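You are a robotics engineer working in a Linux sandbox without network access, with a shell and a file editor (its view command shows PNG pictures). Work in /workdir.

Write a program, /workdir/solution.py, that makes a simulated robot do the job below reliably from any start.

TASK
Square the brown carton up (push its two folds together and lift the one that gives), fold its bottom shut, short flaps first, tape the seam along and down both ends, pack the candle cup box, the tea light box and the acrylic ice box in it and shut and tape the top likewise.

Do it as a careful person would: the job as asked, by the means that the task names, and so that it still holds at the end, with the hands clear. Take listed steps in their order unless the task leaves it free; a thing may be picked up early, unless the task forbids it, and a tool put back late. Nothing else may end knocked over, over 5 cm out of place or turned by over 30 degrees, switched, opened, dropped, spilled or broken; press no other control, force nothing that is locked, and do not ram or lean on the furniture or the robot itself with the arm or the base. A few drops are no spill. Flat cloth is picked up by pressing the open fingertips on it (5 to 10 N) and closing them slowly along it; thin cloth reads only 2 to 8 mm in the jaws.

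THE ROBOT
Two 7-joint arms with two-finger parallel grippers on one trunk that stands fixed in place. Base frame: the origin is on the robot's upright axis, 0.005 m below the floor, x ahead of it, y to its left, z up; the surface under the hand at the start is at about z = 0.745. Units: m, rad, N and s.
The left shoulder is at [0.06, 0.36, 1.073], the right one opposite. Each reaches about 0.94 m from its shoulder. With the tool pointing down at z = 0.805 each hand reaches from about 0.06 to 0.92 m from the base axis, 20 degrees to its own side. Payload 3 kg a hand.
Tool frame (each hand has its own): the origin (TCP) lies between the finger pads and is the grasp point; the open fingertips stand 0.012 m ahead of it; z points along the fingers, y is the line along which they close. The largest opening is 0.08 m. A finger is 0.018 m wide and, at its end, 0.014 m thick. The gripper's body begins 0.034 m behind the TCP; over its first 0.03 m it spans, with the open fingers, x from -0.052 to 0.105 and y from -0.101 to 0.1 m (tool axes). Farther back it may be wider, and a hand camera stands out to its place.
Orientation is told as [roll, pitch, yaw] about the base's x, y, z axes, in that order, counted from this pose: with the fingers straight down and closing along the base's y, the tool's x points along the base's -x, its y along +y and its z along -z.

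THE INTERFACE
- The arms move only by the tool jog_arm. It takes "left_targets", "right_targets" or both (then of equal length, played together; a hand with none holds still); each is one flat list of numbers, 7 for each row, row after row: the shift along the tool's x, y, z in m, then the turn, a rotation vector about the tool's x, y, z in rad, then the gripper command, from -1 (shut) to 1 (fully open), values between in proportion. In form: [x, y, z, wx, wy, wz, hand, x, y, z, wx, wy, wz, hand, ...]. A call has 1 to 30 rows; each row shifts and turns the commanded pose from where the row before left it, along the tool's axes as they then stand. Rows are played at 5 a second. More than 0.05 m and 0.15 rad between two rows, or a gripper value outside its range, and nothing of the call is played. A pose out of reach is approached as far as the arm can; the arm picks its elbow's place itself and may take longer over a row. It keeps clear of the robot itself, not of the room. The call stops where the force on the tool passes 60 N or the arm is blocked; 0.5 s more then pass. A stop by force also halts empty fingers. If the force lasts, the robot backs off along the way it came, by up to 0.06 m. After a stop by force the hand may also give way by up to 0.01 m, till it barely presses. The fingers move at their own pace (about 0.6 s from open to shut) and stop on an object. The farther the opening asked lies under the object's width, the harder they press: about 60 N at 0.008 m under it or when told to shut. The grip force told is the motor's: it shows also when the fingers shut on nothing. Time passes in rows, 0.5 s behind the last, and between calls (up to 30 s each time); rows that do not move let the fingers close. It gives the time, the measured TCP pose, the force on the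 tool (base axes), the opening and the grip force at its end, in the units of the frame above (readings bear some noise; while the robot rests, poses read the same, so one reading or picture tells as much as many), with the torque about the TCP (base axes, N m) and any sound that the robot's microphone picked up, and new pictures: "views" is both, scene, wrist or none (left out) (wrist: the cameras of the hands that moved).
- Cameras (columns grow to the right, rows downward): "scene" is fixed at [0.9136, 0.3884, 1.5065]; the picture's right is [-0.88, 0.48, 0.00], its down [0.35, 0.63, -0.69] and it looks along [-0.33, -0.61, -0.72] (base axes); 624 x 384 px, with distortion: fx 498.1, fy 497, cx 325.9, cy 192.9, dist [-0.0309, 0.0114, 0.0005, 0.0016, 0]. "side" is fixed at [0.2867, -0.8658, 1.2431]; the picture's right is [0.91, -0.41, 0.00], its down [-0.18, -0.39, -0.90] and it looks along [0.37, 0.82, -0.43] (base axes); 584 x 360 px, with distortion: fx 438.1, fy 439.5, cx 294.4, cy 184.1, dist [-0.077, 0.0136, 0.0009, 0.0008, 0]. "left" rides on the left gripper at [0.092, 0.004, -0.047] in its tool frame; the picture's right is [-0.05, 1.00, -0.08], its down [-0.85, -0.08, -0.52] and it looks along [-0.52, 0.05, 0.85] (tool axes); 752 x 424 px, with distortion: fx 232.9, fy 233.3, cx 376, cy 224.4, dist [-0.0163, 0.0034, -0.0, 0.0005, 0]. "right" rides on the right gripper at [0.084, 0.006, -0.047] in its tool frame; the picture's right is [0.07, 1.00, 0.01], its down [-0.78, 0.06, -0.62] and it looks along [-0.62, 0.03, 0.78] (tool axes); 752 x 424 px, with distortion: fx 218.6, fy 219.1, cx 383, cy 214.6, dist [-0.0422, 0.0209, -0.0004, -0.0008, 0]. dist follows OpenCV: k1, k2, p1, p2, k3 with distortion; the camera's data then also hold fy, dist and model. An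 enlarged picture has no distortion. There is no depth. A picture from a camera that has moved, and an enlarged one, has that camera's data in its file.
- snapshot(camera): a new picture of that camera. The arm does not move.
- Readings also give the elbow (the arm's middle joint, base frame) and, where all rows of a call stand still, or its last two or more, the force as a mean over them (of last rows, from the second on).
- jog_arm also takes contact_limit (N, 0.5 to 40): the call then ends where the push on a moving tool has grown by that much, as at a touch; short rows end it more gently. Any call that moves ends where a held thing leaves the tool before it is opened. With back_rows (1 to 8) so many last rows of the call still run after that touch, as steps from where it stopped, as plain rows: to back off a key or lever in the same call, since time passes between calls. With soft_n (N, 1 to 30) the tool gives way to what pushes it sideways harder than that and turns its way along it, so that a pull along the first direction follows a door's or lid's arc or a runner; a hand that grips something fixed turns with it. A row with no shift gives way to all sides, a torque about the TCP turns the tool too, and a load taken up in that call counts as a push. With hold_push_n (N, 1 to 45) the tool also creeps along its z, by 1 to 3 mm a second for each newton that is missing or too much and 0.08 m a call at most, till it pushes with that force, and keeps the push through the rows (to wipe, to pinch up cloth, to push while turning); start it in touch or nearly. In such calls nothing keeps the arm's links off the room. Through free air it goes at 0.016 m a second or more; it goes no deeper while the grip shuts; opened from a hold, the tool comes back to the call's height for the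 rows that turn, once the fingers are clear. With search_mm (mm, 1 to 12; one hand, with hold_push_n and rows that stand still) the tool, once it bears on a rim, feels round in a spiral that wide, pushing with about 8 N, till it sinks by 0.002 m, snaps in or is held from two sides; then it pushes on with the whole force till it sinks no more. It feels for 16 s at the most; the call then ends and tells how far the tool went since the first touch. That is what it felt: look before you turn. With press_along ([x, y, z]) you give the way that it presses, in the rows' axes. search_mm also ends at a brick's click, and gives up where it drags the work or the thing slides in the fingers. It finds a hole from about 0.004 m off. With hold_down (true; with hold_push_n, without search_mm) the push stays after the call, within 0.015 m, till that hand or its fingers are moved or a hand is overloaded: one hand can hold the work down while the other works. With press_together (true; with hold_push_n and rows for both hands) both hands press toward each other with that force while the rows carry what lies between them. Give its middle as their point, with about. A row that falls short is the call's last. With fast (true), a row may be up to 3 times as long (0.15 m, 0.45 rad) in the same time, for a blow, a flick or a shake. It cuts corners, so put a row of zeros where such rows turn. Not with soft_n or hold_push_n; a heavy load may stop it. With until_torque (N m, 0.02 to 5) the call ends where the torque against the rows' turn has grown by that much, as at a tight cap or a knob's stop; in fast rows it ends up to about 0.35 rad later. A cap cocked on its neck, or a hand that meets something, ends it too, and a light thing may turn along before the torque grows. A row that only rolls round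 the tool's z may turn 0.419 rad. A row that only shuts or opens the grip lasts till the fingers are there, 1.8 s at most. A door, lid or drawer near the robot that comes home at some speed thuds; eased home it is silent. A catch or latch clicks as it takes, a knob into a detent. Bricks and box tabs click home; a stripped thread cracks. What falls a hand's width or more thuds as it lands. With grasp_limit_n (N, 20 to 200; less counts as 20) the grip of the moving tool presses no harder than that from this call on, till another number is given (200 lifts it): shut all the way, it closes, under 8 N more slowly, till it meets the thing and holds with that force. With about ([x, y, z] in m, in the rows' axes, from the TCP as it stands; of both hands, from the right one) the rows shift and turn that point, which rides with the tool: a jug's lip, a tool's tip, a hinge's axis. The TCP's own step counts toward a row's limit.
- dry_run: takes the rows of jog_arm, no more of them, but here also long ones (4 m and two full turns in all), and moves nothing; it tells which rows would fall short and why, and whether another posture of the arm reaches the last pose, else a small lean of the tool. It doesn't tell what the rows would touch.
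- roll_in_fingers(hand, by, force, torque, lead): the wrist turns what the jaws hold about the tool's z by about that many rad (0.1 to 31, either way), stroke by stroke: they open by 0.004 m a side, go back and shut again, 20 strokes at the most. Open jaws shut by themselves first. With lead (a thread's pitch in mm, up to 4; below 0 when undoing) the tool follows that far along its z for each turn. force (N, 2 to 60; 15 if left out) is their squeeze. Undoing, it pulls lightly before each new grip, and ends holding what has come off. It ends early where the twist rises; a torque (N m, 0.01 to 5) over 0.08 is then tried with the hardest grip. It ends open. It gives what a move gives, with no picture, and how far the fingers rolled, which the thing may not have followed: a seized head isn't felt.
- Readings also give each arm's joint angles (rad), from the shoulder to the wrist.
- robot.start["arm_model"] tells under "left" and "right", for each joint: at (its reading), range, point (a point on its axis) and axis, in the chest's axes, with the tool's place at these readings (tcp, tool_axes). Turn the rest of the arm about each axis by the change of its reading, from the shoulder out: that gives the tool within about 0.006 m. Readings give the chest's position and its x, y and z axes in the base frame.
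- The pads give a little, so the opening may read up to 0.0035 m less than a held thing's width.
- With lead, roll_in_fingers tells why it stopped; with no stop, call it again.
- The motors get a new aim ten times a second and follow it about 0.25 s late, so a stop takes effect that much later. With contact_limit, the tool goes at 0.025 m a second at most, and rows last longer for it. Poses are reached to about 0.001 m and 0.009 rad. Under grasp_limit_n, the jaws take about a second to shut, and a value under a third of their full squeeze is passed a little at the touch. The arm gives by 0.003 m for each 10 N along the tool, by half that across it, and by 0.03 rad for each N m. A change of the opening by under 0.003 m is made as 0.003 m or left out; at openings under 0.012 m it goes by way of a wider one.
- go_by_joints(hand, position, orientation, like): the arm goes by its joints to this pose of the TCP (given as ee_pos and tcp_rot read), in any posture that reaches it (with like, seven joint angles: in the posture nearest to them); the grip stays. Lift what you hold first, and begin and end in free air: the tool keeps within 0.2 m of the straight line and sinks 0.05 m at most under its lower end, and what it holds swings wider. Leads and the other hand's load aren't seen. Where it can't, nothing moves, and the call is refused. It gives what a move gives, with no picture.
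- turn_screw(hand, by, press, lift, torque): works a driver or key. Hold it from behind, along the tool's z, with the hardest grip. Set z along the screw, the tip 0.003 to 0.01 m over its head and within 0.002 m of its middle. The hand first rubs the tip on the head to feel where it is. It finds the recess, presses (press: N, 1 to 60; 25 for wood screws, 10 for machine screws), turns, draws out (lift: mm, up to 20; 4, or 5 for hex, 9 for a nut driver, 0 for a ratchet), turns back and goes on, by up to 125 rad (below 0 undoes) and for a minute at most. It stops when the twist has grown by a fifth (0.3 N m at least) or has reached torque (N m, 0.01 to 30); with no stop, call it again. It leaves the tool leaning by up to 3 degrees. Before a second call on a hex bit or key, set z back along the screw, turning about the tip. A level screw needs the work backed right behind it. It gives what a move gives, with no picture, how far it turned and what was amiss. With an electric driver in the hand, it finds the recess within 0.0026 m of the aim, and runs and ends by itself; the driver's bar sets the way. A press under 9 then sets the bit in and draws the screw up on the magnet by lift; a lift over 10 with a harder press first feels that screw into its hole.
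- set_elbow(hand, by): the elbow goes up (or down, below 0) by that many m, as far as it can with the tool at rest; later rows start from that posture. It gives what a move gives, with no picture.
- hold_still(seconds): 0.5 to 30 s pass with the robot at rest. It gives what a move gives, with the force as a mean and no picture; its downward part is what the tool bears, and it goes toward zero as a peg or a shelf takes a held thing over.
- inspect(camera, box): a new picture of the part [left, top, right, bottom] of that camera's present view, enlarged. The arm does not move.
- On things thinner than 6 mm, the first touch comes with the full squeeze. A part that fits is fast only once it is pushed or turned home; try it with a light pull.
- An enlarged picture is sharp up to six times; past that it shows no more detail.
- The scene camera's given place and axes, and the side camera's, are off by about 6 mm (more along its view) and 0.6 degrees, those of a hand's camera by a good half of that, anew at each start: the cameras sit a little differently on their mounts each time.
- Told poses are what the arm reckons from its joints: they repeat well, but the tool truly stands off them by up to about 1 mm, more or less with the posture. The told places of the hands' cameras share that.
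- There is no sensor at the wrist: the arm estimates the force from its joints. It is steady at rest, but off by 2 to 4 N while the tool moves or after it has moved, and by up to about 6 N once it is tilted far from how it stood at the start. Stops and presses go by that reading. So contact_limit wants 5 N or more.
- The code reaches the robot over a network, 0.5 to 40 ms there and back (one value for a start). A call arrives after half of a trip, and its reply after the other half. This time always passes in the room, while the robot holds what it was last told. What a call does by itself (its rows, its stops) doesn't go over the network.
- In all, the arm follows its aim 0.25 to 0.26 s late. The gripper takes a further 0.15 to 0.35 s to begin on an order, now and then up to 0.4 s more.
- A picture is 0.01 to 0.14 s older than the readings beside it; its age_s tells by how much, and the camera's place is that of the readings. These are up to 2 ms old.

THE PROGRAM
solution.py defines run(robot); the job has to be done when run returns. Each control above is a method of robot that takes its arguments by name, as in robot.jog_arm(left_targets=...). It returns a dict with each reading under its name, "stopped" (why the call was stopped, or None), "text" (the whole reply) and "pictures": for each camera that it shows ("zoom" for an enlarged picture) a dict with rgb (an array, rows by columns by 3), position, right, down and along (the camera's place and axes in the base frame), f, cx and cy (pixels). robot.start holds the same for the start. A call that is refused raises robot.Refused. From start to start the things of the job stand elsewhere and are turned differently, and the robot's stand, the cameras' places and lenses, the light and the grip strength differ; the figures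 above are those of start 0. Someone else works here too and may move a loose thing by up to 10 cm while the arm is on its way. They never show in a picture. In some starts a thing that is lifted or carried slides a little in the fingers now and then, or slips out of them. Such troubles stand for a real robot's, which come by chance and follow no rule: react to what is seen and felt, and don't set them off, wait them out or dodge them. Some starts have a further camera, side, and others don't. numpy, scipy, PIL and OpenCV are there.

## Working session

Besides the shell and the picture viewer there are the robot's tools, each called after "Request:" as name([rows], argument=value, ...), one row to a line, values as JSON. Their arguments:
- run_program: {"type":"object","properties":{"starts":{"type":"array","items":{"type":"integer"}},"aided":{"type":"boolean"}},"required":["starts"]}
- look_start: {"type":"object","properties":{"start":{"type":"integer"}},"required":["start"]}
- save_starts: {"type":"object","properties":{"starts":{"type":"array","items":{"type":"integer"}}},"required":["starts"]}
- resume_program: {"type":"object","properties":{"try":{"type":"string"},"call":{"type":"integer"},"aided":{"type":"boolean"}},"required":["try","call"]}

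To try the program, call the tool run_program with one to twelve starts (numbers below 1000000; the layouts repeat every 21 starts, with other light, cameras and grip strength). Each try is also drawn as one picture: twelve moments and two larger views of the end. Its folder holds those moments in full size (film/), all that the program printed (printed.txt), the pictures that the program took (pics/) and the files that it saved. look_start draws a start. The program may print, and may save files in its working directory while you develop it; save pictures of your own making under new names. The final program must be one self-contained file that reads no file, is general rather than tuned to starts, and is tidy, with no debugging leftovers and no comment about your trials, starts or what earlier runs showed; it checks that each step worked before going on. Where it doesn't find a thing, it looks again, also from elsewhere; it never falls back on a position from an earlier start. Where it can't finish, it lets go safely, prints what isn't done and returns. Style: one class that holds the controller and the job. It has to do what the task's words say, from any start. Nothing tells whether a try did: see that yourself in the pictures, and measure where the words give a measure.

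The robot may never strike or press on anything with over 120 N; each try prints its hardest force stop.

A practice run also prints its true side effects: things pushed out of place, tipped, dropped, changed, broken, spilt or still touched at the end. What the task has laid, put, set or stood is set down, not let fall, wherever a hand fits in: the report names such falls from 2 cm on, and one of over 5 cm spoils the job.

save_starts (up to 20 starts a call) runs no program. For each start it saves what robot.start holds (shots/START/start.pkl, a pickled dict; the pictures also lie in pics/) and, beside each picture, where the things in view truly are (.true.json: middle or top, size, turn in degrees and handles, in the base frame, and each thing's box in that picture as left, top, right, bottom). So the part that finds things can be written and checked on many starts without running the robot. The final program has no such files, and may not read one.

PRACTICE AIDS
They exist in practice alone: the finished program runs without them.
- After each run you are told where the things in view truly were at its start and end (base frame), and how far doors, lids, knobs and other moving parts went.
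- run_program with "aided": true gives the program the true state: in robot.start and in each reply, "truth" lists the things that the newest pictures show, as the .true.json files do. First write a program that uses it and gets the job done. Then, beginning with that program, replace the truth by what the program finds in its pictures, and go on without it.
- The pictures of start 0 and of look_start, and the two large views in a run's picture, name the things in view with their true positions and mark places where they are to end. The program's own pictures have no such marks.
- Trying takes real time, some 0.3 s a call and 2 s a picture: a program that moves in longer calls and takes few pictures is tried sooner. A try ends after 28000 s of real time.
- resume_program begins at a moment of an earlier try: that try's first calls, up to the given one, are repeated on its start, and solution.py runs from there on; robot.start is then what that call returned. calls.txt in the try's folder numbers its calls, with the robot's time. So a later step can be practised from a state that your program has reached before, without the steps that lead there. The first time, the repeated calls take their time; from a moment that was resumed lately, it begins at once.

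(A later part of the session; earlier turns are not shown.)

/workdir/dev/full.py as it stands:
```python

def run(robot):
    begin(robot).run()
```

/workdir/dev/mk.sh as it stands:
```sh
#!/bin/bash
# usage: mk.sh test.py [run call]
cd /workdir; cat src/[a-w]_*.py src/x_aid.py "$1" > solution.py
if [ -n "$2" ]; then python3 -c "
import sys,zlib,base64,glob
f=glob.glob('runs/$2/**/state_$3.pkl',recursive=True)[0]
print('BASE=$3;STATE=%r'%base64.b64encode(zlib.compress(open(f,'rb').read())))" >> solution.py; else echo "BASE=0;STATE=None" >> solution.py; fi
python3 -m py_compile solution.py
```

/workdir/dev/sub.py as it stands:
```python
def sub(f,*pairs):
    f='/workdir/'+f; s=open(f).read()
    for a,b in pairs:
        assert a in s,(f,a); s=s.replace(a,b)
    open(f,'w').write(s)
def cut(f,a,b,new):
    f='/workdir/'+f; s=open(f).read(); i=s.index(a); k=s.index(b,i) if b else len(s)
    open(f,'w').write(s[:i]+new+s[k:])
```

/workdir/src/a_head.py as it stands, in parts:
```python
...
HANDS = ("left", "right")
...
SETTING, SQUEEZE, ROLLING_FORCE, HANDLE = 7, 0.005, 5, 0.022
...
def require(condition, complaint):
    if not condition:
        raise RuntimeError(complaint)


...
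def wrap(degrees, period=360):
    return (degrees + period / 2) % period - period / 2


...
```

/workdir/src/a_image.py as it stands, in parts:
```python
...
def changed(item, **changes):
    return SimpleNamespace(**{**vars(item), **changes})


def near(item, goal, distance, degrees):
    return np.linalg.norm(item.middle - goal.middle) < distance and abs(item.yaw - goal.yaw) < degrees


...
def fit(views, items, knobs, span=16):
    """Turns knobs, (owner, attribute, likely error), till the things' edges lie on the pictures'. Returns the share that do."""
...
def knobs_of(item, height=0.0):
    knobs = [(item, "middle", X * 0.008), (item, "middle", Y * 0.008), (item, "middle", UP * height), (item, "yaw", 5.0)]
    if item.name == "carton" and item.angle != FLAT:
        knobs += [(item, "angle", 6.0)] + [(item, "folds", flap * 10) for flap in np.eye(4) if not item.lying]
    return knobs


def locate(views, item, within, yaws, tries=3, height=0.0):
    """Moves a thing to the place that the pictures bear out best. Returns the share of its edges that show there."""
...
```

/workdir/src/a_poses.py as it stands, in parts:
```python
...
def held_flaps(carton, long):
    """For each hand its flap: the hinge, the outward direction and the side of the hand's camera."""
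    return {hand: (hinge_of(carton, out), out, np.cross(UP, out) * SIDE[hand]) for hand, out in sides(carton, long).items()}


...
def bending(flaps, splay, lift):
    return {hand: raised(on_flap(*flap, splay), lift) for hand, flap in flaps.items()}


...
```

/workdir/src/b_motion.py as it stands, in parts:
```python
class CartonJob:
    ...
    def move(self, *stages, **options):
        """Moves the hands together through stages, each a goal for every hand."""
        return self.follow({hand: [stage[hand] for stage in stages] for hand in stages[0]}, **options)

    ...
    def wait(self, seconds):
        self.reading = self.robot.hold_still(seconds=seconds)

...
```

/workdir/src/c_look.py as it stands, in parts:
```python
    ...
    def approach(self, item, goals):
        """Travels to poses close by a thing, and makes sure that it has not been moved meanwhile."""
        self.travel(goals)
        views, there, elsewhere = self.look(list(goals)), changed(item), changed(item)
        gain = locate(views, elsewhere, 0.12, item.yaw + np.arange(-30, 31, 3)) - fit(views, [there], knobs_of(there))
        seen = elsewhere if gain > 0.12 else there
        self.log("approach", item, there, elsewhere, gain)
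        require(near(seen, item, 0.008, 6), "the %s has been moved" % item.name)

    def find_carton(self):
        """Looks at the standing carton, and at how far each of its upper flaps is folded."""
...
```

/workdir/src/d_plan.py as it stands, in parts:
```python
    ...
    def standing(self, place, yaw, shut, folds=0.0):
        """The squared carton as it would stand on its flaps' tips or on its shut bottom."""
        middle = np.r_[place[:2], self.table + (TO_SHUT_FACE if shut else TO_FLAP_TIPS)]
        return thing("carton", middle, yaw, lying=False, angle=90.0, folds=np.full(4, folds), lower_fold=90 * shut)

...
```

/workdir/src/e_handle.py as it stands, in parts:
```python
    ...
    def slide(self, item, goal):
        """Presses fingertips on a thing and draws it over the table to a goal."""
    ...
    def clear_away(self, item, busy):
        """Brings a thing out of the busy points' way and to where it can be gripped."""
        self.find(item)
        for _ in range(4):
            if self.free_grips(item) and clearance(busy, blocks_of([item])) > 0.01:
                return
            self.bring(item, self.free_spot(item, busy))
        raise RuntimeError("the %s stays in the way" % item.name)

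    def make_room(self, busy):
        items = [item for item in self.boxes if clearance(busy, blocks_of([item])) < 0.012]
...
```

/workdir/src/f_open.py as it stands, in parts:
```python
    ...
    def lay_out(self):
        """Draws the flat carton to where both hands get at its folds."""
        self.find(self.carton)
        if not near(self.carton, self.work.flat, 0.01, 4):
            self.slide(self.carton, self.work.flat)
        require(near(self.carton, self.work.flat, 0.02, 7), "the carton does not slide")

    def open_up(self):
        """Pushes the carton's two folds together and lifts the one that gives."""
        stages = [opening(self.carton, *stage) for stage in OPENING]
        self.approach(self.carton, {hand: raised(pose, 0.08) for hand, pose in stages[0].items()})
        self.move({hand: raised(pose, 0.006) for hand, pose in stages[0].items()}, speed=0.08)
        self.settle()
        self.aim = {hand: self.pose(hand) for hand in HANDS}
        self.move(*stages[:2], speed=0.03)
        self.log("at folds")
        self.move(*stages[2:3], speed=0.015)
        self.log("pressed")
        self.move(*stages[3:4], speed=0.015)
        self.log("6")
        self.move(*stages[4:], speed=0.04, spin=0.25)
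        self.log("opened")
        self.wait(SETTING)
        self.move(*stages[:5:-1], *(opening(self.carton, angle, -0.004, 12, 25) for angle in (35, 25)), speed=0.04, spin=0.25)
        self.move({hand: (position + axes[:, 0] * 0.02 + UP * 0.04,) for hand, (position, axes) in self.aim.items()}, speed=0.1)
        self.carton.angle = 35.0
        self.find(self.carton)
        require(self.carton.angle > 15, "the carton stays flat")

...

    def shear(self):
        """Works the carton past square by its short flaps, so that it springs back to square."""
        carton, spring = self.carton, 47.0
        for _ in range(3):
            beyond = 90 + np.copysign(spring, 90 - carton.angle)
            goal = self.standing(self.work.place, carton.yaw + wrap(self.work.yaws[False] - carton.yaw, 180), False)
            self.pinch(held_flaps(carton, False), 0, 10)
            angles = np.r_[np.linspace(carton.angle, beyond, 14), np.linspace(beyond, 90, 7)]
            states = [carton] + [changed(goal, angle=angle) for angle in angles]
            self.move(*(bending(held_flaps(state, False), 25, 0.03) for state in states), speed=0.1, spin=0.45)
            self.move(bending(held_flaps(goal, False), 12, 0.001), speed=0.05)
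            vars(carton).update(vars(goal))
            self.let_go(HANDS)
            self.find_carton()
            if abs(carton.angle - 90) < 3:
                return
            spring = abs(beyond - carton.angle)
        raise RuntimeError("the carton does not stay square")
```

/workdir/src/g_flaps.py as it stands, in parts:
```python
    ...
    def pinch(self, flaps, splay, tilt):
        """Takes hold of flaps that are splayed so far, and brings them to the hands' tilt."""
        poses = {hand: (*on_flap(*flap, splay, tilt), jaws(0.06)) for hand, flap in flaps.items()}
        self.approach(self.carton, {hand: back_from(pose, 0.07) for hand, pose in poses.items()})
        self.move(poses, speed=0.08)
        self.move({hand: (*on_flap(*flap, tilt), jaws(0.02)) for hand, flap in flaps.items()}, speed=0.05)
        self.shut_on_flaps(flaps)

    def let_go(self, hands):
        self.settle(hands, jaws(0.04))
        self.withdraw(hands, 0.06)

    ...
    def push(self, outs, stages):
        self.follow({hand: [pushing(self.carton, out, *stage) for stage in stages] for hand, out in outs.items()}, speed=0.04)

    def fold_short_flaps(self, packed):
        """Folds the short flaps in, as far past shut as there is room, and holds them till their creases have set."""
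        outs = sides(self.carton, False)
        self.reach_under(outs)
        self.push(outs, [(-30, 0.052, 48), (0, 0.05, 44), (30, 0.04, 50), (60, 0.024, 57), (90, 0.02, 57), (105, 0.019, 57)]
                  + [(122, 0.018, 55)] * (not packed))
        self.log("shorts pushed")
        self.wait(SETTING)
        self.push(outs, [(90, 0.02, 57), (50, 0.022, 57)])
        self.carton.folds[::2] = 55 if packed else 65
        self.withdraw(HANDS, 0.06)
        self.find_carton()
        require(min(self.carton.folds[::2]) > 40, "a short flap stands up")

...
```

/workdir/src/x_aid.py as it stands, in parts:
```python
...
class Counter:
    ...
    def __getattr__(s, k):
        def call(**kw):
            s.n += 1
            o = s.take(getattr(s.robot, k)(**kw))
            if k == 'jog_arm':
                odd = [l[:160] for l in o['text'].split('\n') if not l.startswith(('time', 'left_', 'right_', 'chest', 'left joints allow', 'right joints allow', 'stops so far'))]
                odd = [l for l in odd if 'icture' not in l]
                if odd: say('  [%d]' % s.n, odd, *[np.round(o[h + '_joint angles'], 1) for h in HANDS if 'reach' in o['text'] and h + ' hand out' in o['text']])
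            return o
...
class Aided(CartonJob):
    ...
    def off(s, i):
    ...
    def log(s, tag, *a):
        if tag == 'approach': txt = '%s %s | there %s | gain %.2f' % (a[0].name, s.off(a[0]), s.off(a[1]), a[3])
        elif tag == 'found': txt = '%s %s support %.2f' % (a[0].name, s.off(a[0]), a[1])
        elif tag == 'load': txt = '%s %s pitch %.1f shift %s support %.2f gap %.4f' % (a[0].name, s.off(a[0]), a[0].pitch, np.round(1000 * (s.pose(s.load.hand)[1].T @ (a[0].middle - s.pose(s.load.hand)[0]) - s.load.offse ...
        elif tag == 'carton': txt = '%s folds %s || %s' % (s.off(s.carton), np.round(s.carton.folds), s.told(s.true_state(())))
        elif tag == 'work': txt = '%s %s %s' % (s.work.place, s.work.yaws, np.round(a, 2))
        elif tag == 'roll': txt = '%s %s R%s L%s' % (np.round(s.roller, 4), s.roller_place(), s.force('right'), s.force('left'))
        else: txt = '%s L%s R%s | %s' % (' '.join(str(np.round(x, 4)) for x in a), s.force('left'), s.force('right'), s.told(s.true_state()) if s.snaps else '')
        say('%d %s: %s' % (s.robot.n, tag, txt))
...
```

```bash
cd /workdir && python3 - <<'E'
import sys; sys.path.insert(0,'dev')
from sub import *
cut('src/g_flaps.py','        self.push(outs, [(-30, 0.052, 48)','        self.log("shorts pushed")','''        self.push(outs, [(-25, 0.05, 84), (0, 0.05, 84), (15, 0.048, 74), (30, 0.04, 62), (45, 0.032, 57), (60, 0.024, 57),
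                         (90, 0.02, 57), (105, 0.019, 57)] + [(130, 0.019, 55)] * (not packed))
''')
sub('src/g_flaps.py',('''"""Folds the short flaps in, as far past shut as there is room, and holds them till their creases have set."""''',
'''"""Folds the short flaps in, as far past shut as there is room, and holds them till their creases have set.
        The pads meet the flaps squarely: slanted, they slip, and the open carton buckles sideways."""'''))
cut('src/f_open.py','    def shear',None,'''    def shear(self):
        """Works the carton past square by its short flaps, so that it springs back to square."""
        carton = self.carton
        goal = self.standing(self.work.place, carton.yaw + wrap(self.work.yaws[False] - carton.yaw, 180), False)
        beyond = 135 if carton.angle < 90 else 70
        self.pinch(held_flaps(carton, False), 0, 10)
        self.move(bending(held_flaps(carton, False), 25, 0.03), speed=0.1)
        for start, end, seconds in ((carton.angle, beyond, SETTING), (beyond, 90, 0.5)):
            states = [changed(goal, angle=angle) for angle in np.linspace(start, end, 12)]
            self.move(*(bending(held_flaps(state, False), 25, 0.03) for state in states), speed=0.1, spin=0.45)
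            self.wait(seconds)
        self.move(bending(held_flaps(goal, False), 12, 0.001), speed=0.05)
        vars(carton).update(vars(goal))
        self.let_go(HANDS)
        self.find_carton()
        require(abs(carton.angle - 90) < 3, "the carton does not stay square")
''')
cut('src/f_open.py','        if not near(self.carton, self.work.flat, 0.01, 4)','    def open_up','''        for _ in range(4):
            if near(self.carton, self.work.flat, 0.012, 5):
                return
            self.slide(self.carton, self.work.flat)
        raise RuntimeError("the carton does not slide")

''')
sub('src/c_look.py',('''        gain = locate(views, elsewhere, 0.12, item.yaw + np.arange(-30, 31, 3)) - fit(views, [there], knobs_of(there))
''','''        support = fit(views, [there], knobs_of(there))
        gain = locate(views, elsewhere, 0.12, item.yaw + np.arange(-30, 31, 3)) - support
'''),('elsewhere, gain)','elsewhere, gain, support)'))
sub('src/x_aid.py',("| gain %.2f' % (a[0].name, s.off(a[0]), s.off(a[1]), a[3])","| gain %.2f support %.2f' % (a[0].name, s.off(a[0]), s.off(a[1]), a[3], a[4])"),
("odd = [l for l in odd if 'icture' not in l]","odd = [l[:28] if 'as much as was asked' in l else l for l in odd if 'icture' not in l]"))
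E
dev/mk.sh dev/full.py 055_start0 124
```

```text
(no output)
```

Request:
resume_program(try="055_start0", call=124, aided=true)

```text
start 0: the program ran to its end; ended at 1105 s after 363 calls; force stops 0; side effects: none; picture: runs/059_start0/film.png
truly, at the start (base frame, m): brown carton middle [0.578, -0.151, 0.747], turned -114.0 degrees; candle cup box middle [0.765, 0.006, 0.766], turned -137.0 degrees; brown carton inside top [0.537, -0.133, 0.816], turned -114.0 degrees; tea light box middle [0.529, 0.085, 0.764], turned 107.0 degrees; acrylic ice box middle [0.431, 0.057, 0.765], turned -87.0 degrees; brown carton back top flap middle [0.601, -0.309, 0.755], turned to 0.0 degrees (shut 90.0, open 0.0); brown carton right top flap middle [0.587, -0.333, 0.749], turned to -0.0 degrees (shut 90.0, open 0.0); brown carton back wall middle [0.523, -0.275, 0.755], turned to 178.0 degrees (shut 90.0, open 0.0); brown carton right wall middle [0.512, -0.3, 0.749], turned to 2.0 degrees (shut 90.0, open 0.0); red tape gun middle [0.661, -0.464, 0.774], turned 61.0 degrees; brown carton front top flap middle [0.655, -0.185, 0.747], turned to 0.0 degrees (shut 90.0, open 0.0); brown carton left top flap middle [0.663, -0.158, 0.753], turned to 0.0 degrees (shut 90.0, open 0.0); brown carton back bottom flap middle [0.445, -0.241, 0.755], turned to 0.0 degrees (shut 90.0, open 0.0); brown carton left wall middle [0.589, -0.126, 0.753], turned to 2.0 degrees (shut 90.0, open 0.0); brown carton right bottom flap middle [0.438, -0.267, 0.749], turned to -0.0 degrees (shut 90.0, open 0.0); brown carton front bottom flap middle [0.5, -0.117, 0.747], turned to 0.0 degrees (shut 90.0, open 0.0)
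truly, at the end (base frame, m): brown carton middle [0.578, -0.088, 0.797], turned 180.0 degrees; brown carton right top flap middle [0.514, -0.017, 0.844], turned to 89.7 degrees (shut 90.0, open 0.0); brown carton back top flap middle [0.575, 0.017, 0.848], turned to 90.0 degrees (shut 90.0, open 0.0); brown carton front top flap middle [0.579, -0.053, 0.848], turned to 90.0 degrees (shut 90.0, open 0.0); brown carton back wall middle [0.575, 0.051, 0.797], turned to 91.8 degrees (shut 90.0, open 0.0); brown carton right wall middle [0.48, -0.018, 0.797], turned to 88.2 degrees (shut 90.0, open 0.0); brown carton left top flap middle [0.639, -0.02, 0.844], turned to 89.7 degrees (shut 90.0, open 0.0); brown carton left wall middle [0.674, -0.019, 0.797], turned to 88.2 degrees (shut 90.0, open 0.0)
truly, parts that move: brown carton back top flap turns from 90 (shut) to 0 (open) degrees: 0 at the start, -54.2 to 90.4 on the way, 90 at the end; brown carton right top flap turns from 90 (shut) to 0 (open) degrees: -0 at the start, -54.6 to 90.4 on the way, 89.7 at the end; brown carton back wall turns from 90 (shut) to 0 (open) degrees: 178 at the start, 91.7 to 178 on the way, 91.8 at the end; brown carton right wall turns from 90 (shut) to 0 (open) degrees: 2 at the start, 2 to 88.3 on the way, 88.2 at the end; brown carton front top flap turns from 90 (shut) to 0 (open) degrees: 0 at the start, -53.8 to 90.3 on the way, 90 at the end; brown carton left top flap turns from 90 (shut) to 0 (open) degrees: 0 at the start, -54.6 to 90.4 on the way, 89.7 at the end; brown carton back bottom flap turns from 90 (shut) to 0 (open) degrees: 0 at the start, -0.5 to 90.3 on the way, 90 at the end; brown carton left wall turns from 90 (shut) to 0 (open) degrees: 2 at the start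, 2 to 88.3 on the way, 88.2 at the end
Trouble: the tape does not hold the flaps
Stopped (no retry). Not done: taping the top; putting the tape gun back.
```

```bash
cd /workdir && cat runs/059*/log.txt | cut -c1-200
```

```text
126 approach: carton off [0. 0. 0.] yaw -0.0 ang 88.2 | there off [1. 1. 0.] yaw -0.5 ang 89.1 | gain -0.15 support 0.47
130 shorts pushed:  L[ 0.9 -2.7  6.3] R[0.2 2.5 7.4] | th 87.5 lb=112 rb=113 mid [ 0.56  -0.015  0.864] yaw -87.8 T [-0.  0. -1.]
135 found: carton off [ 0. -1.  1.] yaw 0.0 ang 87.5 support 0.51
135 carton: off [ 0. -1.  1.] yaw 0.0 ang 87.5 folds [68. -3. 67. -0.] || th 87.4 lb=67 rb=67 mid [ 0.56  -0.015  0.864] yaw -87.6 T [-0.  0. -1.]
== 135 step 7 fold_short_flaps t=316
138 approach: carton off [ 0. -1.  1.] yaw 0.0 ang 87.5 | there off [ 1. -1.  1.] yaw -0.0 ang 87.5 | gain -0.01 support 0.48
147 found: carton off [-1. -1.  1.] yaw 0.0 ang 87.0 support 0.52
147 carton: off [-1. -1.  1.] yaw 0.0 ang 87.0 folds [67.  0. 67. -1.] || th 86.7 lb=66 rb=67 mid [ 0.562 -0.014  0.864] yaw 179.9 T [-0.  0. -1.]
== 147 step 8 swivel t=345
150 approach: carton off [-1. -1.  1.] yaw 0.0 ang 87.0 | there off [-0.  0.  1.] yaw -0.2 ang 86.8 | gain 0.00 support 0.52
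153 approach: carton off [ 1. -0.  0.] yaw 0.1 ang 87.0 | there off [ 0. -2.  0.] yaw 0.2 ang 86.7 | gain -0.10 support 0.39
157 left long:  L[ 0.1  1.5 10.1] R[-0.1 -1.3  3.8] | th 88.3 fb=90 lb=93 rb=93 ft=2 mid [ 0.561 -0.019  0.864] yaw -180.0 T [ 0.  0. -1.]
162 right long:  L[-1.3  3.6  9.5] R[-4.7 -6.1 13.6] | th 88.2 bb=90 fb=90 lb=90 rb=90 ft=4 mid [ 0.561 -0.017  0.864] yaw -179.9 T [ 0.  0. -1.]
167 found: carton off [-1. -0.  1.] yaw 0.3 ang 88.5 support 0.46
167 carton: off [-1. -0.  1.] yaw 0.3 ang 88.5 folds [64. 52. 88. 54.] || th 88.3 bb=52 fb=53 lb=88 rb=88 mid [ 0.557 -0.027  0.864] yaw -176.3 T [ 0. -0. -1.]
== 167 step 9 fold_long_flaps t=398
170 found: tape gun off [ 1. -1.  1.] yaw 0.1 support 0.88
174 found: candle cup box off [ 1. -1. -1.] yaw -0.1 support 0.88
177 approach: candle cup box off [ 1. -1. -1.] yaw -0.1 | there off [-0.  0. -1.] yaw -0.5 | gain -0.01 support 0.93
184 load: candle cup box off [-0. -0. -1.] yaw 0.3 pitch -0.2 shift [-0.2 -0.   0.2] support 0.82 gap 0.0512
  [186] ['stopped in row 3 (right hand']
188 lowered: [0.0008 0.0001 0.0002] L[0.  1.2 2.3] R[0.3 0.1 0. ] | th 88.3 bb=52 fb=53 lb=88 rb=88 mid [ 0.555 -0.025  0.864] yaw -175.6 T [-0. -0. -1.]
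== 191 step 10 make_room_to_tape t=454
197 holding:  L[-0.1  0.5 16.9] R[0.1 0.6 0.2] | th 88.3 bb=89 fb=90 lb=90 rb=90 mid [ 0.555 -0.025  0.864] yaw -175.6 T [ 0.  0. -1.]
201 held: 0.4411 L[-0.1 -0.5 15.9] R[-0.5  0.6  0.9] | th 88.3 bb=89 fb=90 lb=90 rb=90 mid [ 0.555 -0.025  0.864] yaw -175.6 T [ 0.  0. -1.]
203 found: tape gun at [ 0.659 -0.506  0.775] 61.1 support 0.88
205 approach: tape gun off [ 1. -1.  1.] yaw 0.1 | there off [-0. -1.  1.] yaw -0.3 | gain 0.00 support 0.72
212 load: tape gun off [ 1. -0. -0.] yaw -0.2 pitch -1.0 shift [-3.1  0.   1.3] support 0.51 gap 0.0221
215 roll: [ 0.118  0.007 10.   ] [0.1184 0.007 ] R[ 0.7 -0.9 -3.9] L[ 0.8  0.3 16.4]
  [216] ['heard: rip']
216 roll: [ 0.1033  0.007  10.    ] [0.1091 0.0067] R[ 5.1  0.4 -3.3] L[ 0.1  0.4 16.7]
  [217] ['heard: rip, rip']
217 roll: [ 0.1039  0.048  10.    ] [0.1076 0.0477] R[ 4.  -0.1 -1.5] L[ 0.7  0.3 16.5]
218 roll: [ 0.0911  0.069  10.    ] [0.0908 0.0698] R[ 0.8  0.5 -3.7] L[ 0.9  0.3 16.3]
219 roll: [ 0.0891  0.0624 10.    ] [0.0889 0.0628] R[ 0.5  0.7 -3.6] L[ 0.9  0.4 16.3]
220 roll: [ 0.0891  0.0611 10.    ] [0.0885 0.0614] R[ 0.4  0.8 -3.6] L[ 0.8  0.3 16.3]
221 roll: [ 0.0891  0.0597 10.    ] [0.0883 0.0606] R[ 0.7  0.8 -2.7] L[ 0.9  0.1 16.1]
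222 roll: [ 0.0891  0.0584 10.    ] [0.0876 0.0598] R[1.2 0.5 0.5] L[ 1.2  0.1 15.5]
  [223] ['heard: rip, rip, rip']
223 roll: [-0.005   0.0582 10.    ] [-0.007   0.0598] R[ 0.7 -1.2  0.1] L[ 1.1  0.3 15.7]
  [226] ['heard: rip, rip, rip, rip']
  [227] ['heard: rip']
227 roll: [ -0.085    0.0569 -45.    ] [-0.0827  0.0611] R[-1.4 -0.6  5.4] L[-1.1 -0.2  0.7]
232 holding:  L[-3.2  1.3  8.5] R[-0.3 -0.5  5.7] | th 88.3 bb=90 fb=90 lb=90 rb=90 mid [ 0.555 -0.025  0.864] yaw -175.7 T [-0.  0. -1.]
233 roll: [ -0.117   0.041 -65.   ] [-0.118   0.0416] R[-0.7 -0.2 -3.4] L[-2.3  0.5  7.9]
234 roll: [ -0.1061   0.041  -65.    ] [-0.108   0.0403] R[-2.9 -0.5 -4.1] L[-0.5 -0.1  7.7]
  [235] ['heard: rip']
235 roll: [ -0.1036   0.041  -65.    ] [-0.107   0.0394] R[-4.7 -1.  -3.8] L[ 1.  -0.8  7.5]
236 roll: [ -0.1045   0.005  -65.    ] [-0.106   0.0055] R[ 0.1  0.2 -2.4] L[-0.5  1.1  8.1]
237 roll: [ -0.1045   0.005  -54.    ] [-0.1063  0.0054] R[-0.5 -0.1 -4.1] L[0.1 0.6 7.3]
238 roll: [ -0.1045   0.005  -48.    ] [-0.1056  0.0057] R[ 0.1 -0.7 -2.9] L[-0.5  0.9  7.9]
  [239] ['heard: rip']
239 roll: [ -0.1045   0.005  -42.    ] [-0.1059  0.0056] R[-2.5 -1.5 -4. ] L[-0.9  0.5  8.3]
  [240] ['heard: snap']
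240 roll: [ -0.1045   0.005  -36.    ] [-0.1079  0.005 ] R[-4.9 -1.3 -4.1] L[ 1.3 -0.1  7.7]
241 roll: [ -0.13   0.01 -36.  ] [-0.1307  0.0109] R[ 0.4 -1.2 -3.9] L[-0.3  0.4  8.5]
244 roll: [ -0.13   0.15 -10.  ] [-0.1288  0.151 ] R[-0.4 -0.5 -3.8] L[ 0.1 -0.6  0.8]
248 load: tape gun off [1. 1. 0.] yaw -0.1 pitch 0.2 shift [-0.1  0.   0.3] support 0.58 gap 0.0221
252 lowered: [-0.0001  0.0001 -0.0009] L[-0.5  0.2  0. ] R[-1.1 -0.6 -1.7] | th 88.3 bb=90 fb=90 lb=90 rb=90 mid [ 0.559 -0.025  0.864] yaw -174.6 T [ 0.  0. -1.]
257 found: carton off [-1.  0.  1.] yaw -0.0 ang 88.9 support 0.47
257 carton: off [-1. -0.  1.] yaw -0.2 ang 88.7 folds [100. 109.  99. 116.] || th 88.3 bb=90 fb=90 lb=90 rb=90 mid [ 0.559 -0.025  0.864] yaw -174.6 T [-0.  0. -1.]
== 257 step 11 tape t=586
259 approach: carton off [-1. -0.  1.] yaw -0.2 ang 88.7 | there off [ 0. -0.  1.] yaw 1.2 ang 88.2 | gain -0.17 support 0.53
265 clasped: 19.9542 L[ 0.4  8.9 -0.1] R[ 0.9 -9.8  0.5] | th 88.3 bb=90 fb=90 lb=90 rb=90 mid [ 0.56  -0.025  0.923] yaw -174.8 T [ 0.   -0.01 -1.  ]
270 turned:  L[0.8 9.4 7.1] R[  2.5 -12.4   4.7] | th 88.2 bb=90 fb=90 lb=90 rb=90 mid [ 0.559 -0.026  0.797] yaw 4.9 T [-0.  0.  1.]
274 found: carton off [-0. -1.  2.] yaw 0.2 ang 91.8 support 0.47
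274 carton: off [-0. -1.  2.] yaw 0.2 ang 91.8 folds [-0.  0. -3.  0.] || th 88.2 bb=90 fb=90 lb=90 rb=90 mid [ 0.558 -0.026  0.797] yaw 5.0 T [ 0. -0.  1.]
== 274 step 12 turn_over t=621
276 approach: carton off [-0. -1.  2.] yaw 0.2 ang 91.8 | there off [ 0. -1.  2.] yaw 0.1 ang 92.3 | gain 0.00 support 0.45
285 found: carton off [ 0. -1.  2.] yaw 0.0 ang 92.1 support 0.58
285 carton: off [ 0. -1.  2.] yaw 0.0 ang 92.1 folds [ -0. -52.  -3. -51.] || th 88.3 bb=90 fb=90 lb=90 rb=90 bt=-51 ft=-50 mid [ 0.556 -0.028  0.798] yaw 5.0 T [0. 0. 1.]
== 285 step 13 splay t=649
288 approach: carton off [ 0. -1.  2.] yaw 0.0 ang 92.1 | there off [ 1. -1.  2.] yaw 0.1 ang 91.7 | gain 0.00 support 0.60
298 found: carton off [ 0. -0.  2.] yaw 0.2 ang 91.8 support 0.57
298 carton: off [ 0. -0.  2.] yaw 0.2 ang 91.8 folds [ -2. -51.  -1. -48.] || th 88.2 bb=90 fb=90 lb=90 rb=90 bt=-51 ft=-50 mid [ 0.56  -0.012  0.797] yaw -89.4 T [0. 0. 1.]
== 298 step 14 swivel t=681
300 approach: carton off [ 0. -0.  2.] yaw 0.2 ang 91.8 | there off [0. 0. 2.] yaw 0.0 ang 91.5 | gain 0.00 support 0.55
309 found: carton off [ 0. -1.  2.] yaw 0.1 ang 91.8 support 0.63
309 carton: off [ 0. -1.  2.] yaw 0.1 ang 91.8 folds [-49. -51. -51. -48.] || th 88.2 bb=90 fb=90 lb=90 rb=90 bt=-51 ft=-50 lt=-51 rt=-51 mid [ 0.559 -0.014  0.797] yaw -89.3 T [-0. -0.  1.]
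== 309 step 15 splay t=709
313 found: candle cup box off [ 2.  1. -1.] yaw -0.1 support 0.90
315 approach: candle cup box off [ 2.  1. -1.] yaw -0.1 | there off [ 0.  1. -1.] yaw -0.2 | gain -0.01 support 0.92
322 load: candle cup box off [-0. -0. -1.] yaw -0.3 pitch -0.0 shift [-0.4  0.  -1.1] support 0.70 gap 0.0515
326 lowered: [-0.0001 -0.0006 -0.0011] L[-1.4  0.9  0.6] R[0.  0.7 3.4] | th 88.2 bb=90 fb=90 lb=90 rb=90 bt=-51 ft=-50 lt=-54 rt=-51 mid [ 0.559 -0.013  0.798] yaw -89.3 T [-0.  0.  1.]
331 found: carton off [ 0. -1.  2.] yaw 0.0 ang 92.0 support 0.61
331 carton: off [ 0. -1.  2.] yaw 0.0 ang 92.0 folds [-51. -51. -51. -48.] || th 88.2 bb=90 fb=90 rb=90 bt=-51 ft=-50 lt=-51 rt=-51 mid [ 0.558 -0.012  0.797] yaw -88.8 T [0. 0. 1.]
== 331 step 16 pack t=757
334 found: tea light box off [ 0. -1.  1.] yaw 0.3 support 0.91
336 approach: tea light box off [ 0. -1.  1.] yaw 0.3 | there off [-1. -2.  1.] yaw 0.4 | gain -0.01 support 0.85
344 load: tea light box off [ 2. -1. -2.] yaw 0.1 pitch 0.0 shift [-2.4 -0.   1.6] support 0.82 gap 0.0413
348 lowered: [ 0.0003 -0.0004 -0.0011] L[-0.8  0.   2.2] R[-0.7 -0.5  0.9] | th 88.2 bb=90 fb=90 lb=90 rb=90 bt=-51 ft=-50 lt=-51 rt=-54 mid [ 0.558 -0.012  0.797] yaw -88.8 T [0. 0. 1.]
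353 found: carton off [ 0. -1.  2.] yaw 0.0 ang 92.0 support 0.57
353 carton: off [ 0. -1.  2.] yaw 0.0 ang 92.0 folds [-51.  57. -51. -48.] || th 88.2 bb=90 fb=90 rb=90 bt=-51 ft=-50 lt=-51 rt=-51 mid [ 0.558 -0.012  0.797] yaw -88.8 T [0. 0. 1.]
== 353 step 17 pack t=805
356 found: acrylic ice box off [ 0. -0.  1.] yaw 1.0 support 0.83
359 approach: acrylic ice box off [ 0. -0.  1.] yaw 1.0 | there off [-0.  0.  1.] yaw -0.2 | gain 0.02 support 0.79
366 load: acrylic ice box off [1. 0. 0.] yaw 0.4 pitch 0.6 shift [-2.  0.  1.] support 0.73 gap 0.0496
370 lowered: [ 0.0011 -0.0002 -0.0015] L[-1.6 -0.4  0.9] R[ 0.7 -0.5  2.8] | th 88.2 bb=90 fb=90 lb=90 rb=90 bt=-51 ft=-50 lt=-51 rt=-51 mid [ 0.558 -0.012  0.797] yaw -88.8 T [0. 0. 1.]
375 found: carton off [ 1. -1.  2.] yaw -0.1 ang 92.1 support 0.57
375 carton: off [ 0. -1.  2.] yaw -0.0 ang 91.9 folds [-51. -51. -51. -49.] || th 88.2 bb=90 fb=90 rb=90 bt=-51 ft=-50 lt=-51 rt=-51 mid [ 0.558 -0.012  0.797] yaw -88.8 T [0. 0. 1.]
== 375 step 18 pack t=850
377 approach: carton off [ 0. -1.  2.] yaw -0.0 ang 91.9 | there off [ 0. -3.  2.] yaw -0.2 ang 92.2 | gain -0.22 support 0.53
381 shorts pushed:  L[ 1.3 -0.3  6.8] R[-0.4  0.1  8.1] | th 88.2 bb=90 fb=90 lb=90 rb=90 bt=-51 ft=-50 lt=89 rt=89 mid [ 0.559 -0.013  0.797] yaw -88.7 T [0. 0. 1.]
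386 found: carton off [ 0. -0.  2.] yaw 0.2 ang 91.9 support 0.58
386 carton: off [ 0. -0.  2.] yaw 0.2 ang 91.9 folds [ 48. -51.  47. -49.] || th 88.2 bb=90 rb=90 bt=-51 ft=-50 lt=47 rt=46 mid [ 0.559 -0.012  0.798] yaw -88.6 T [-0. -0.  1.]
== 386 step 19 fold_short_flaps t=879
389 approach: carton off [ 0. -0.  2.] yaw 0.2 ang 91.9 | there off [-1. -2.  2.] yaw 0.2 ang 91.6 | gain 0.00 support 0.53
398 found: carton off [ 0. -1.  2.] yaw -0.2 ang 92.0 support 0.57
398 carton: off [ 0. -1.  2.] yaw 0.1 ang 91.7 folds [ 97. -28.  46. -50.] || th 88.2 bb=90 fb=90 rb=90 bt=-30 ft=-50 lt=47 rt=46 mid [ 0.561 -0.02   0.797] yaw -179.4 T [-0.  0.  1.]
== 398 step 20 swivel t=910
401 approach: carton off [ 0. -1.  2.] yaw 0.1 ang 91.7 | there off [-0. -1.  2.] yaw -0.2 ang 92.0 | gain -0.13 support 0.48
404 approach: carton off [-13.  -1.   2.] yaw -0.9 ang 91.7 | there off [-6.  1.  2.] yaw 0.4 ang 86.2 | gain -0.00 support 0.60
408 left long:  L[ 1.2 -0.5  8.9] R[-0.7 -2.2  7.1] | th 88.2 bb=90 fb=90 lb=90 rb=90 bt=90 ft=-50 lt=90 rt=90 mid [ 0.575 -0.022  0.797] yaw -178.7 T [0. 0. 1.]
413 right long:  L[1.2 2.3 7.8] R[-2.1 -3.7 10.9] | th 88.2 bb=90 fb=90 lb=90 rb=90 bt=90 ft=90 lt=90 rt=90 mid [ 0.574 -0.02   0.797] yaw -178.8 T [-0.  0.  1.]
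418 found: carton off [-1. -0.  2.] yaw 0.4 ang 92.3 support 0.52
418 carton: off [-1. -0.  2.] yaw 0.4 ang 92.1 folds [85. 47. 61. 47.] || th 88.2 bt=46 ft=46 lt=88 rt=88 mid [ 0.574 -0.019  0.797] yaw -178.7 T [ 0. -0.  1.]
== 418 step 21 fold_long_flaps t=963
425 holding:  L[-1.6  2.6 13.5] R[-0.8 -0.4  1.1] | th 88.2 bt=89 ft=88 lt=90 rt=90 mid [ 0.574 -0.019  0.797] yaw -178.7 T [-0. -0.  1.]
429 held: 0.4157 L[ 0.8  1.5 13.1] R[ 0.1 -0.5  2.1] | th 88.2 bt=89 ft=88 lt=90 rt=90 mid [ 0.574 -0.019  0.797] yaw -178.7 T [-0. -0.  1.]
431 found: tape gun off [ 0. -1.  1.] yaw -0.5 support 0.89
433 approach: tape gun off [ 0. -1.  1.] yaw -0.5 | there off [-0. -1.  1.] yaw -0.8 | gain 0.00 support 0.71
440 load: tape gun off [ 1. -1. -1.] yaw -0.0 pitch -1.3 shift [-1.2  0.   1. ] support 0.47 gap 0.0221
443 roll: [ 0.118  0.007 10.   ] [0.118  0.0067] R[-0.5 -1.5 -4.5] L[-0.4 -0.3 12.2]
  [444] ['heard: rip']
444 roll: [ 0.1033  0.007  10.    ] [0.11   0.0063] R[ 5.4 -1.4 -4.8] L[-1.5  0.  12.7]
  [445] ['heard: rip']
445 roll: [ 0.1048  0.048  10.    ] [0.1081 0.0485] R[ 2.6 -0.4 -2.3] L[-1.3 -0.2 12.5]
446 roll: [ 0.092  0.069 10.   ] [0.0924 0.0688] R[ 1.2 -1.6 -4. ] L[-1.2 -0.1 12.4]
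447 roll: [ 0.09    0.0624 10.    ] [0.0906 0.0628] R[ 1.  -2.  -3.5] L[-1.1 -0.4 12.4]
448 roll: [ 0.09    0.0611 10.    ] [0.0901 0.0614] R[ 0.9 -2.1 -3.5] L[-1.1 -0.2 12.4]
449 roll: [ 0.09    0.0597 10.    ] [0.0904 0.0601] R[ 0.5 -2.2 -2.9] L[-1.1 -0.2 12.3]
  [450] ['heard: rip']
450 roll: [ 0.09    0.0584 10.    ] [0.0892 0.06  ] R[ 0.8 -1.9  0.6] L[-0.7 -0.5 12.1]
  [451] ['heard: rip, rip']
451 roll: [-0.005   0.0584 10.    ] [-0.0057  0.06  ] R[ 0.7 -0.2  3.4] L[-0.5 -0.5 12. ]
  [454] ['heard: rip, rip, rip, rip']
  [455] ['heard: rip']
455 roll: [ -0.085    0.0572 -45.    ] [-0.0807  0.0606] R[ 0.8 -0.6  4.2] L[-0.2 -0.5  0.7]
460 holding:  L[-2.3  0.2  6.4] R[ 0.6 -1.3  3.2] | th 88.2 bt=90 ft=90 lt=90 rt=90 mid [ 0.573 -0.02   0.797] yaw -178.8 T [0. 0. 1.]
461 roll: [ -0.117   0.041 -65.   ] [-0.1167  0.0401] R[ 0.2 -0.4 -2.4] L[-0.6 -0.3  6.3]
462 roll: [ -0.1061   0.041  -65.    ] [-0.1083  0.0385] R[-4.2 -0.5 -3.3] L[ 2.2 -0.5  5.1]
  [463] ['heard: rip']
463 roll: [ -0.1059   0.005  -65.    ] [-0.1071  0.0036] R[-3.8 -0.9 -2.3] L[ 3.6 -0.4  5.1]
464 roll: [ -0.1059   0.005  -54.    ] [-0.1084  0.0026] R[-3.5 -0.6 -3.4] L[ 3.5 -0.4  4.9]
465 roll: [ -0.1059   0.005  -48.    ] [-0.1086  0.0034] R[-3.  -1.3 -2.8] L[ 3.4 -0.3  5.1]
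466 roll: [ -0.1059   0.005  -42.    ] [-0.1085  0.0031] R[-4.6  0.1 -1.9] L[ 3.7 -0.4  4.9]
  [467] ['heard: snap']
467 roll: [ -0.1059   0.005  -36.    ] [-0.1095  0.0029] R[-6.1  0.2 -4.1] L[ 4.4 -0.6  4.7]
468 roll: [ -0.13   0.01 -36.  ] [-0.1294  0.0094] R[-0.3  0.5 -4.2] L[2.  0.1 5.2]
472 roll: [ -0.13   0.15 -10.  ] [-0.1287  0.1498] R[-1.  -0.8 -4.7] L[-0.5 -0.3  0.9]
476 load: tape gun off [1. 0. 0.] yaw 0.1 pitch 0.5 shift [-0.3  0.  -0.1] support 0.65 gap 0.0221
480 lowered: [ 0.0003  0.0004 -0.0003] L[-0.1  0.6  0.9] R[-0.6 -0.6  0. ] | th 88.2 bt=90 lt=90 rt=90 mid [ 0.577 -0.018  0.797] yaw 179.6 T [-0.  0.  1.]
485 found: carton off [-2. -1.  2.] yaw 0.6 ang 92.1 support 0.44
485 carton: off [-1. -1.  2.] yaw 0.5 ang 92.2 folds [85. 25. 83. 96.] || th 88.2 bt=90 ft=90 lt=90 rt=90 mid [ 0.577 -0.018  0.797] yaw 179.6 T [0. 0. 1.]
487 trouble:  L[-0.3  0.6  0.3] R[-0.4  0.8  0.1] | th 88.2 bt=90 ft=90 lt=90 rt=90 mid [ 0.577 -0.018  0.797] yaw 179.6 T [0. 0. 1.]
TROUBLE require:54 < tape:1351 the tape does not hold the flaps
```

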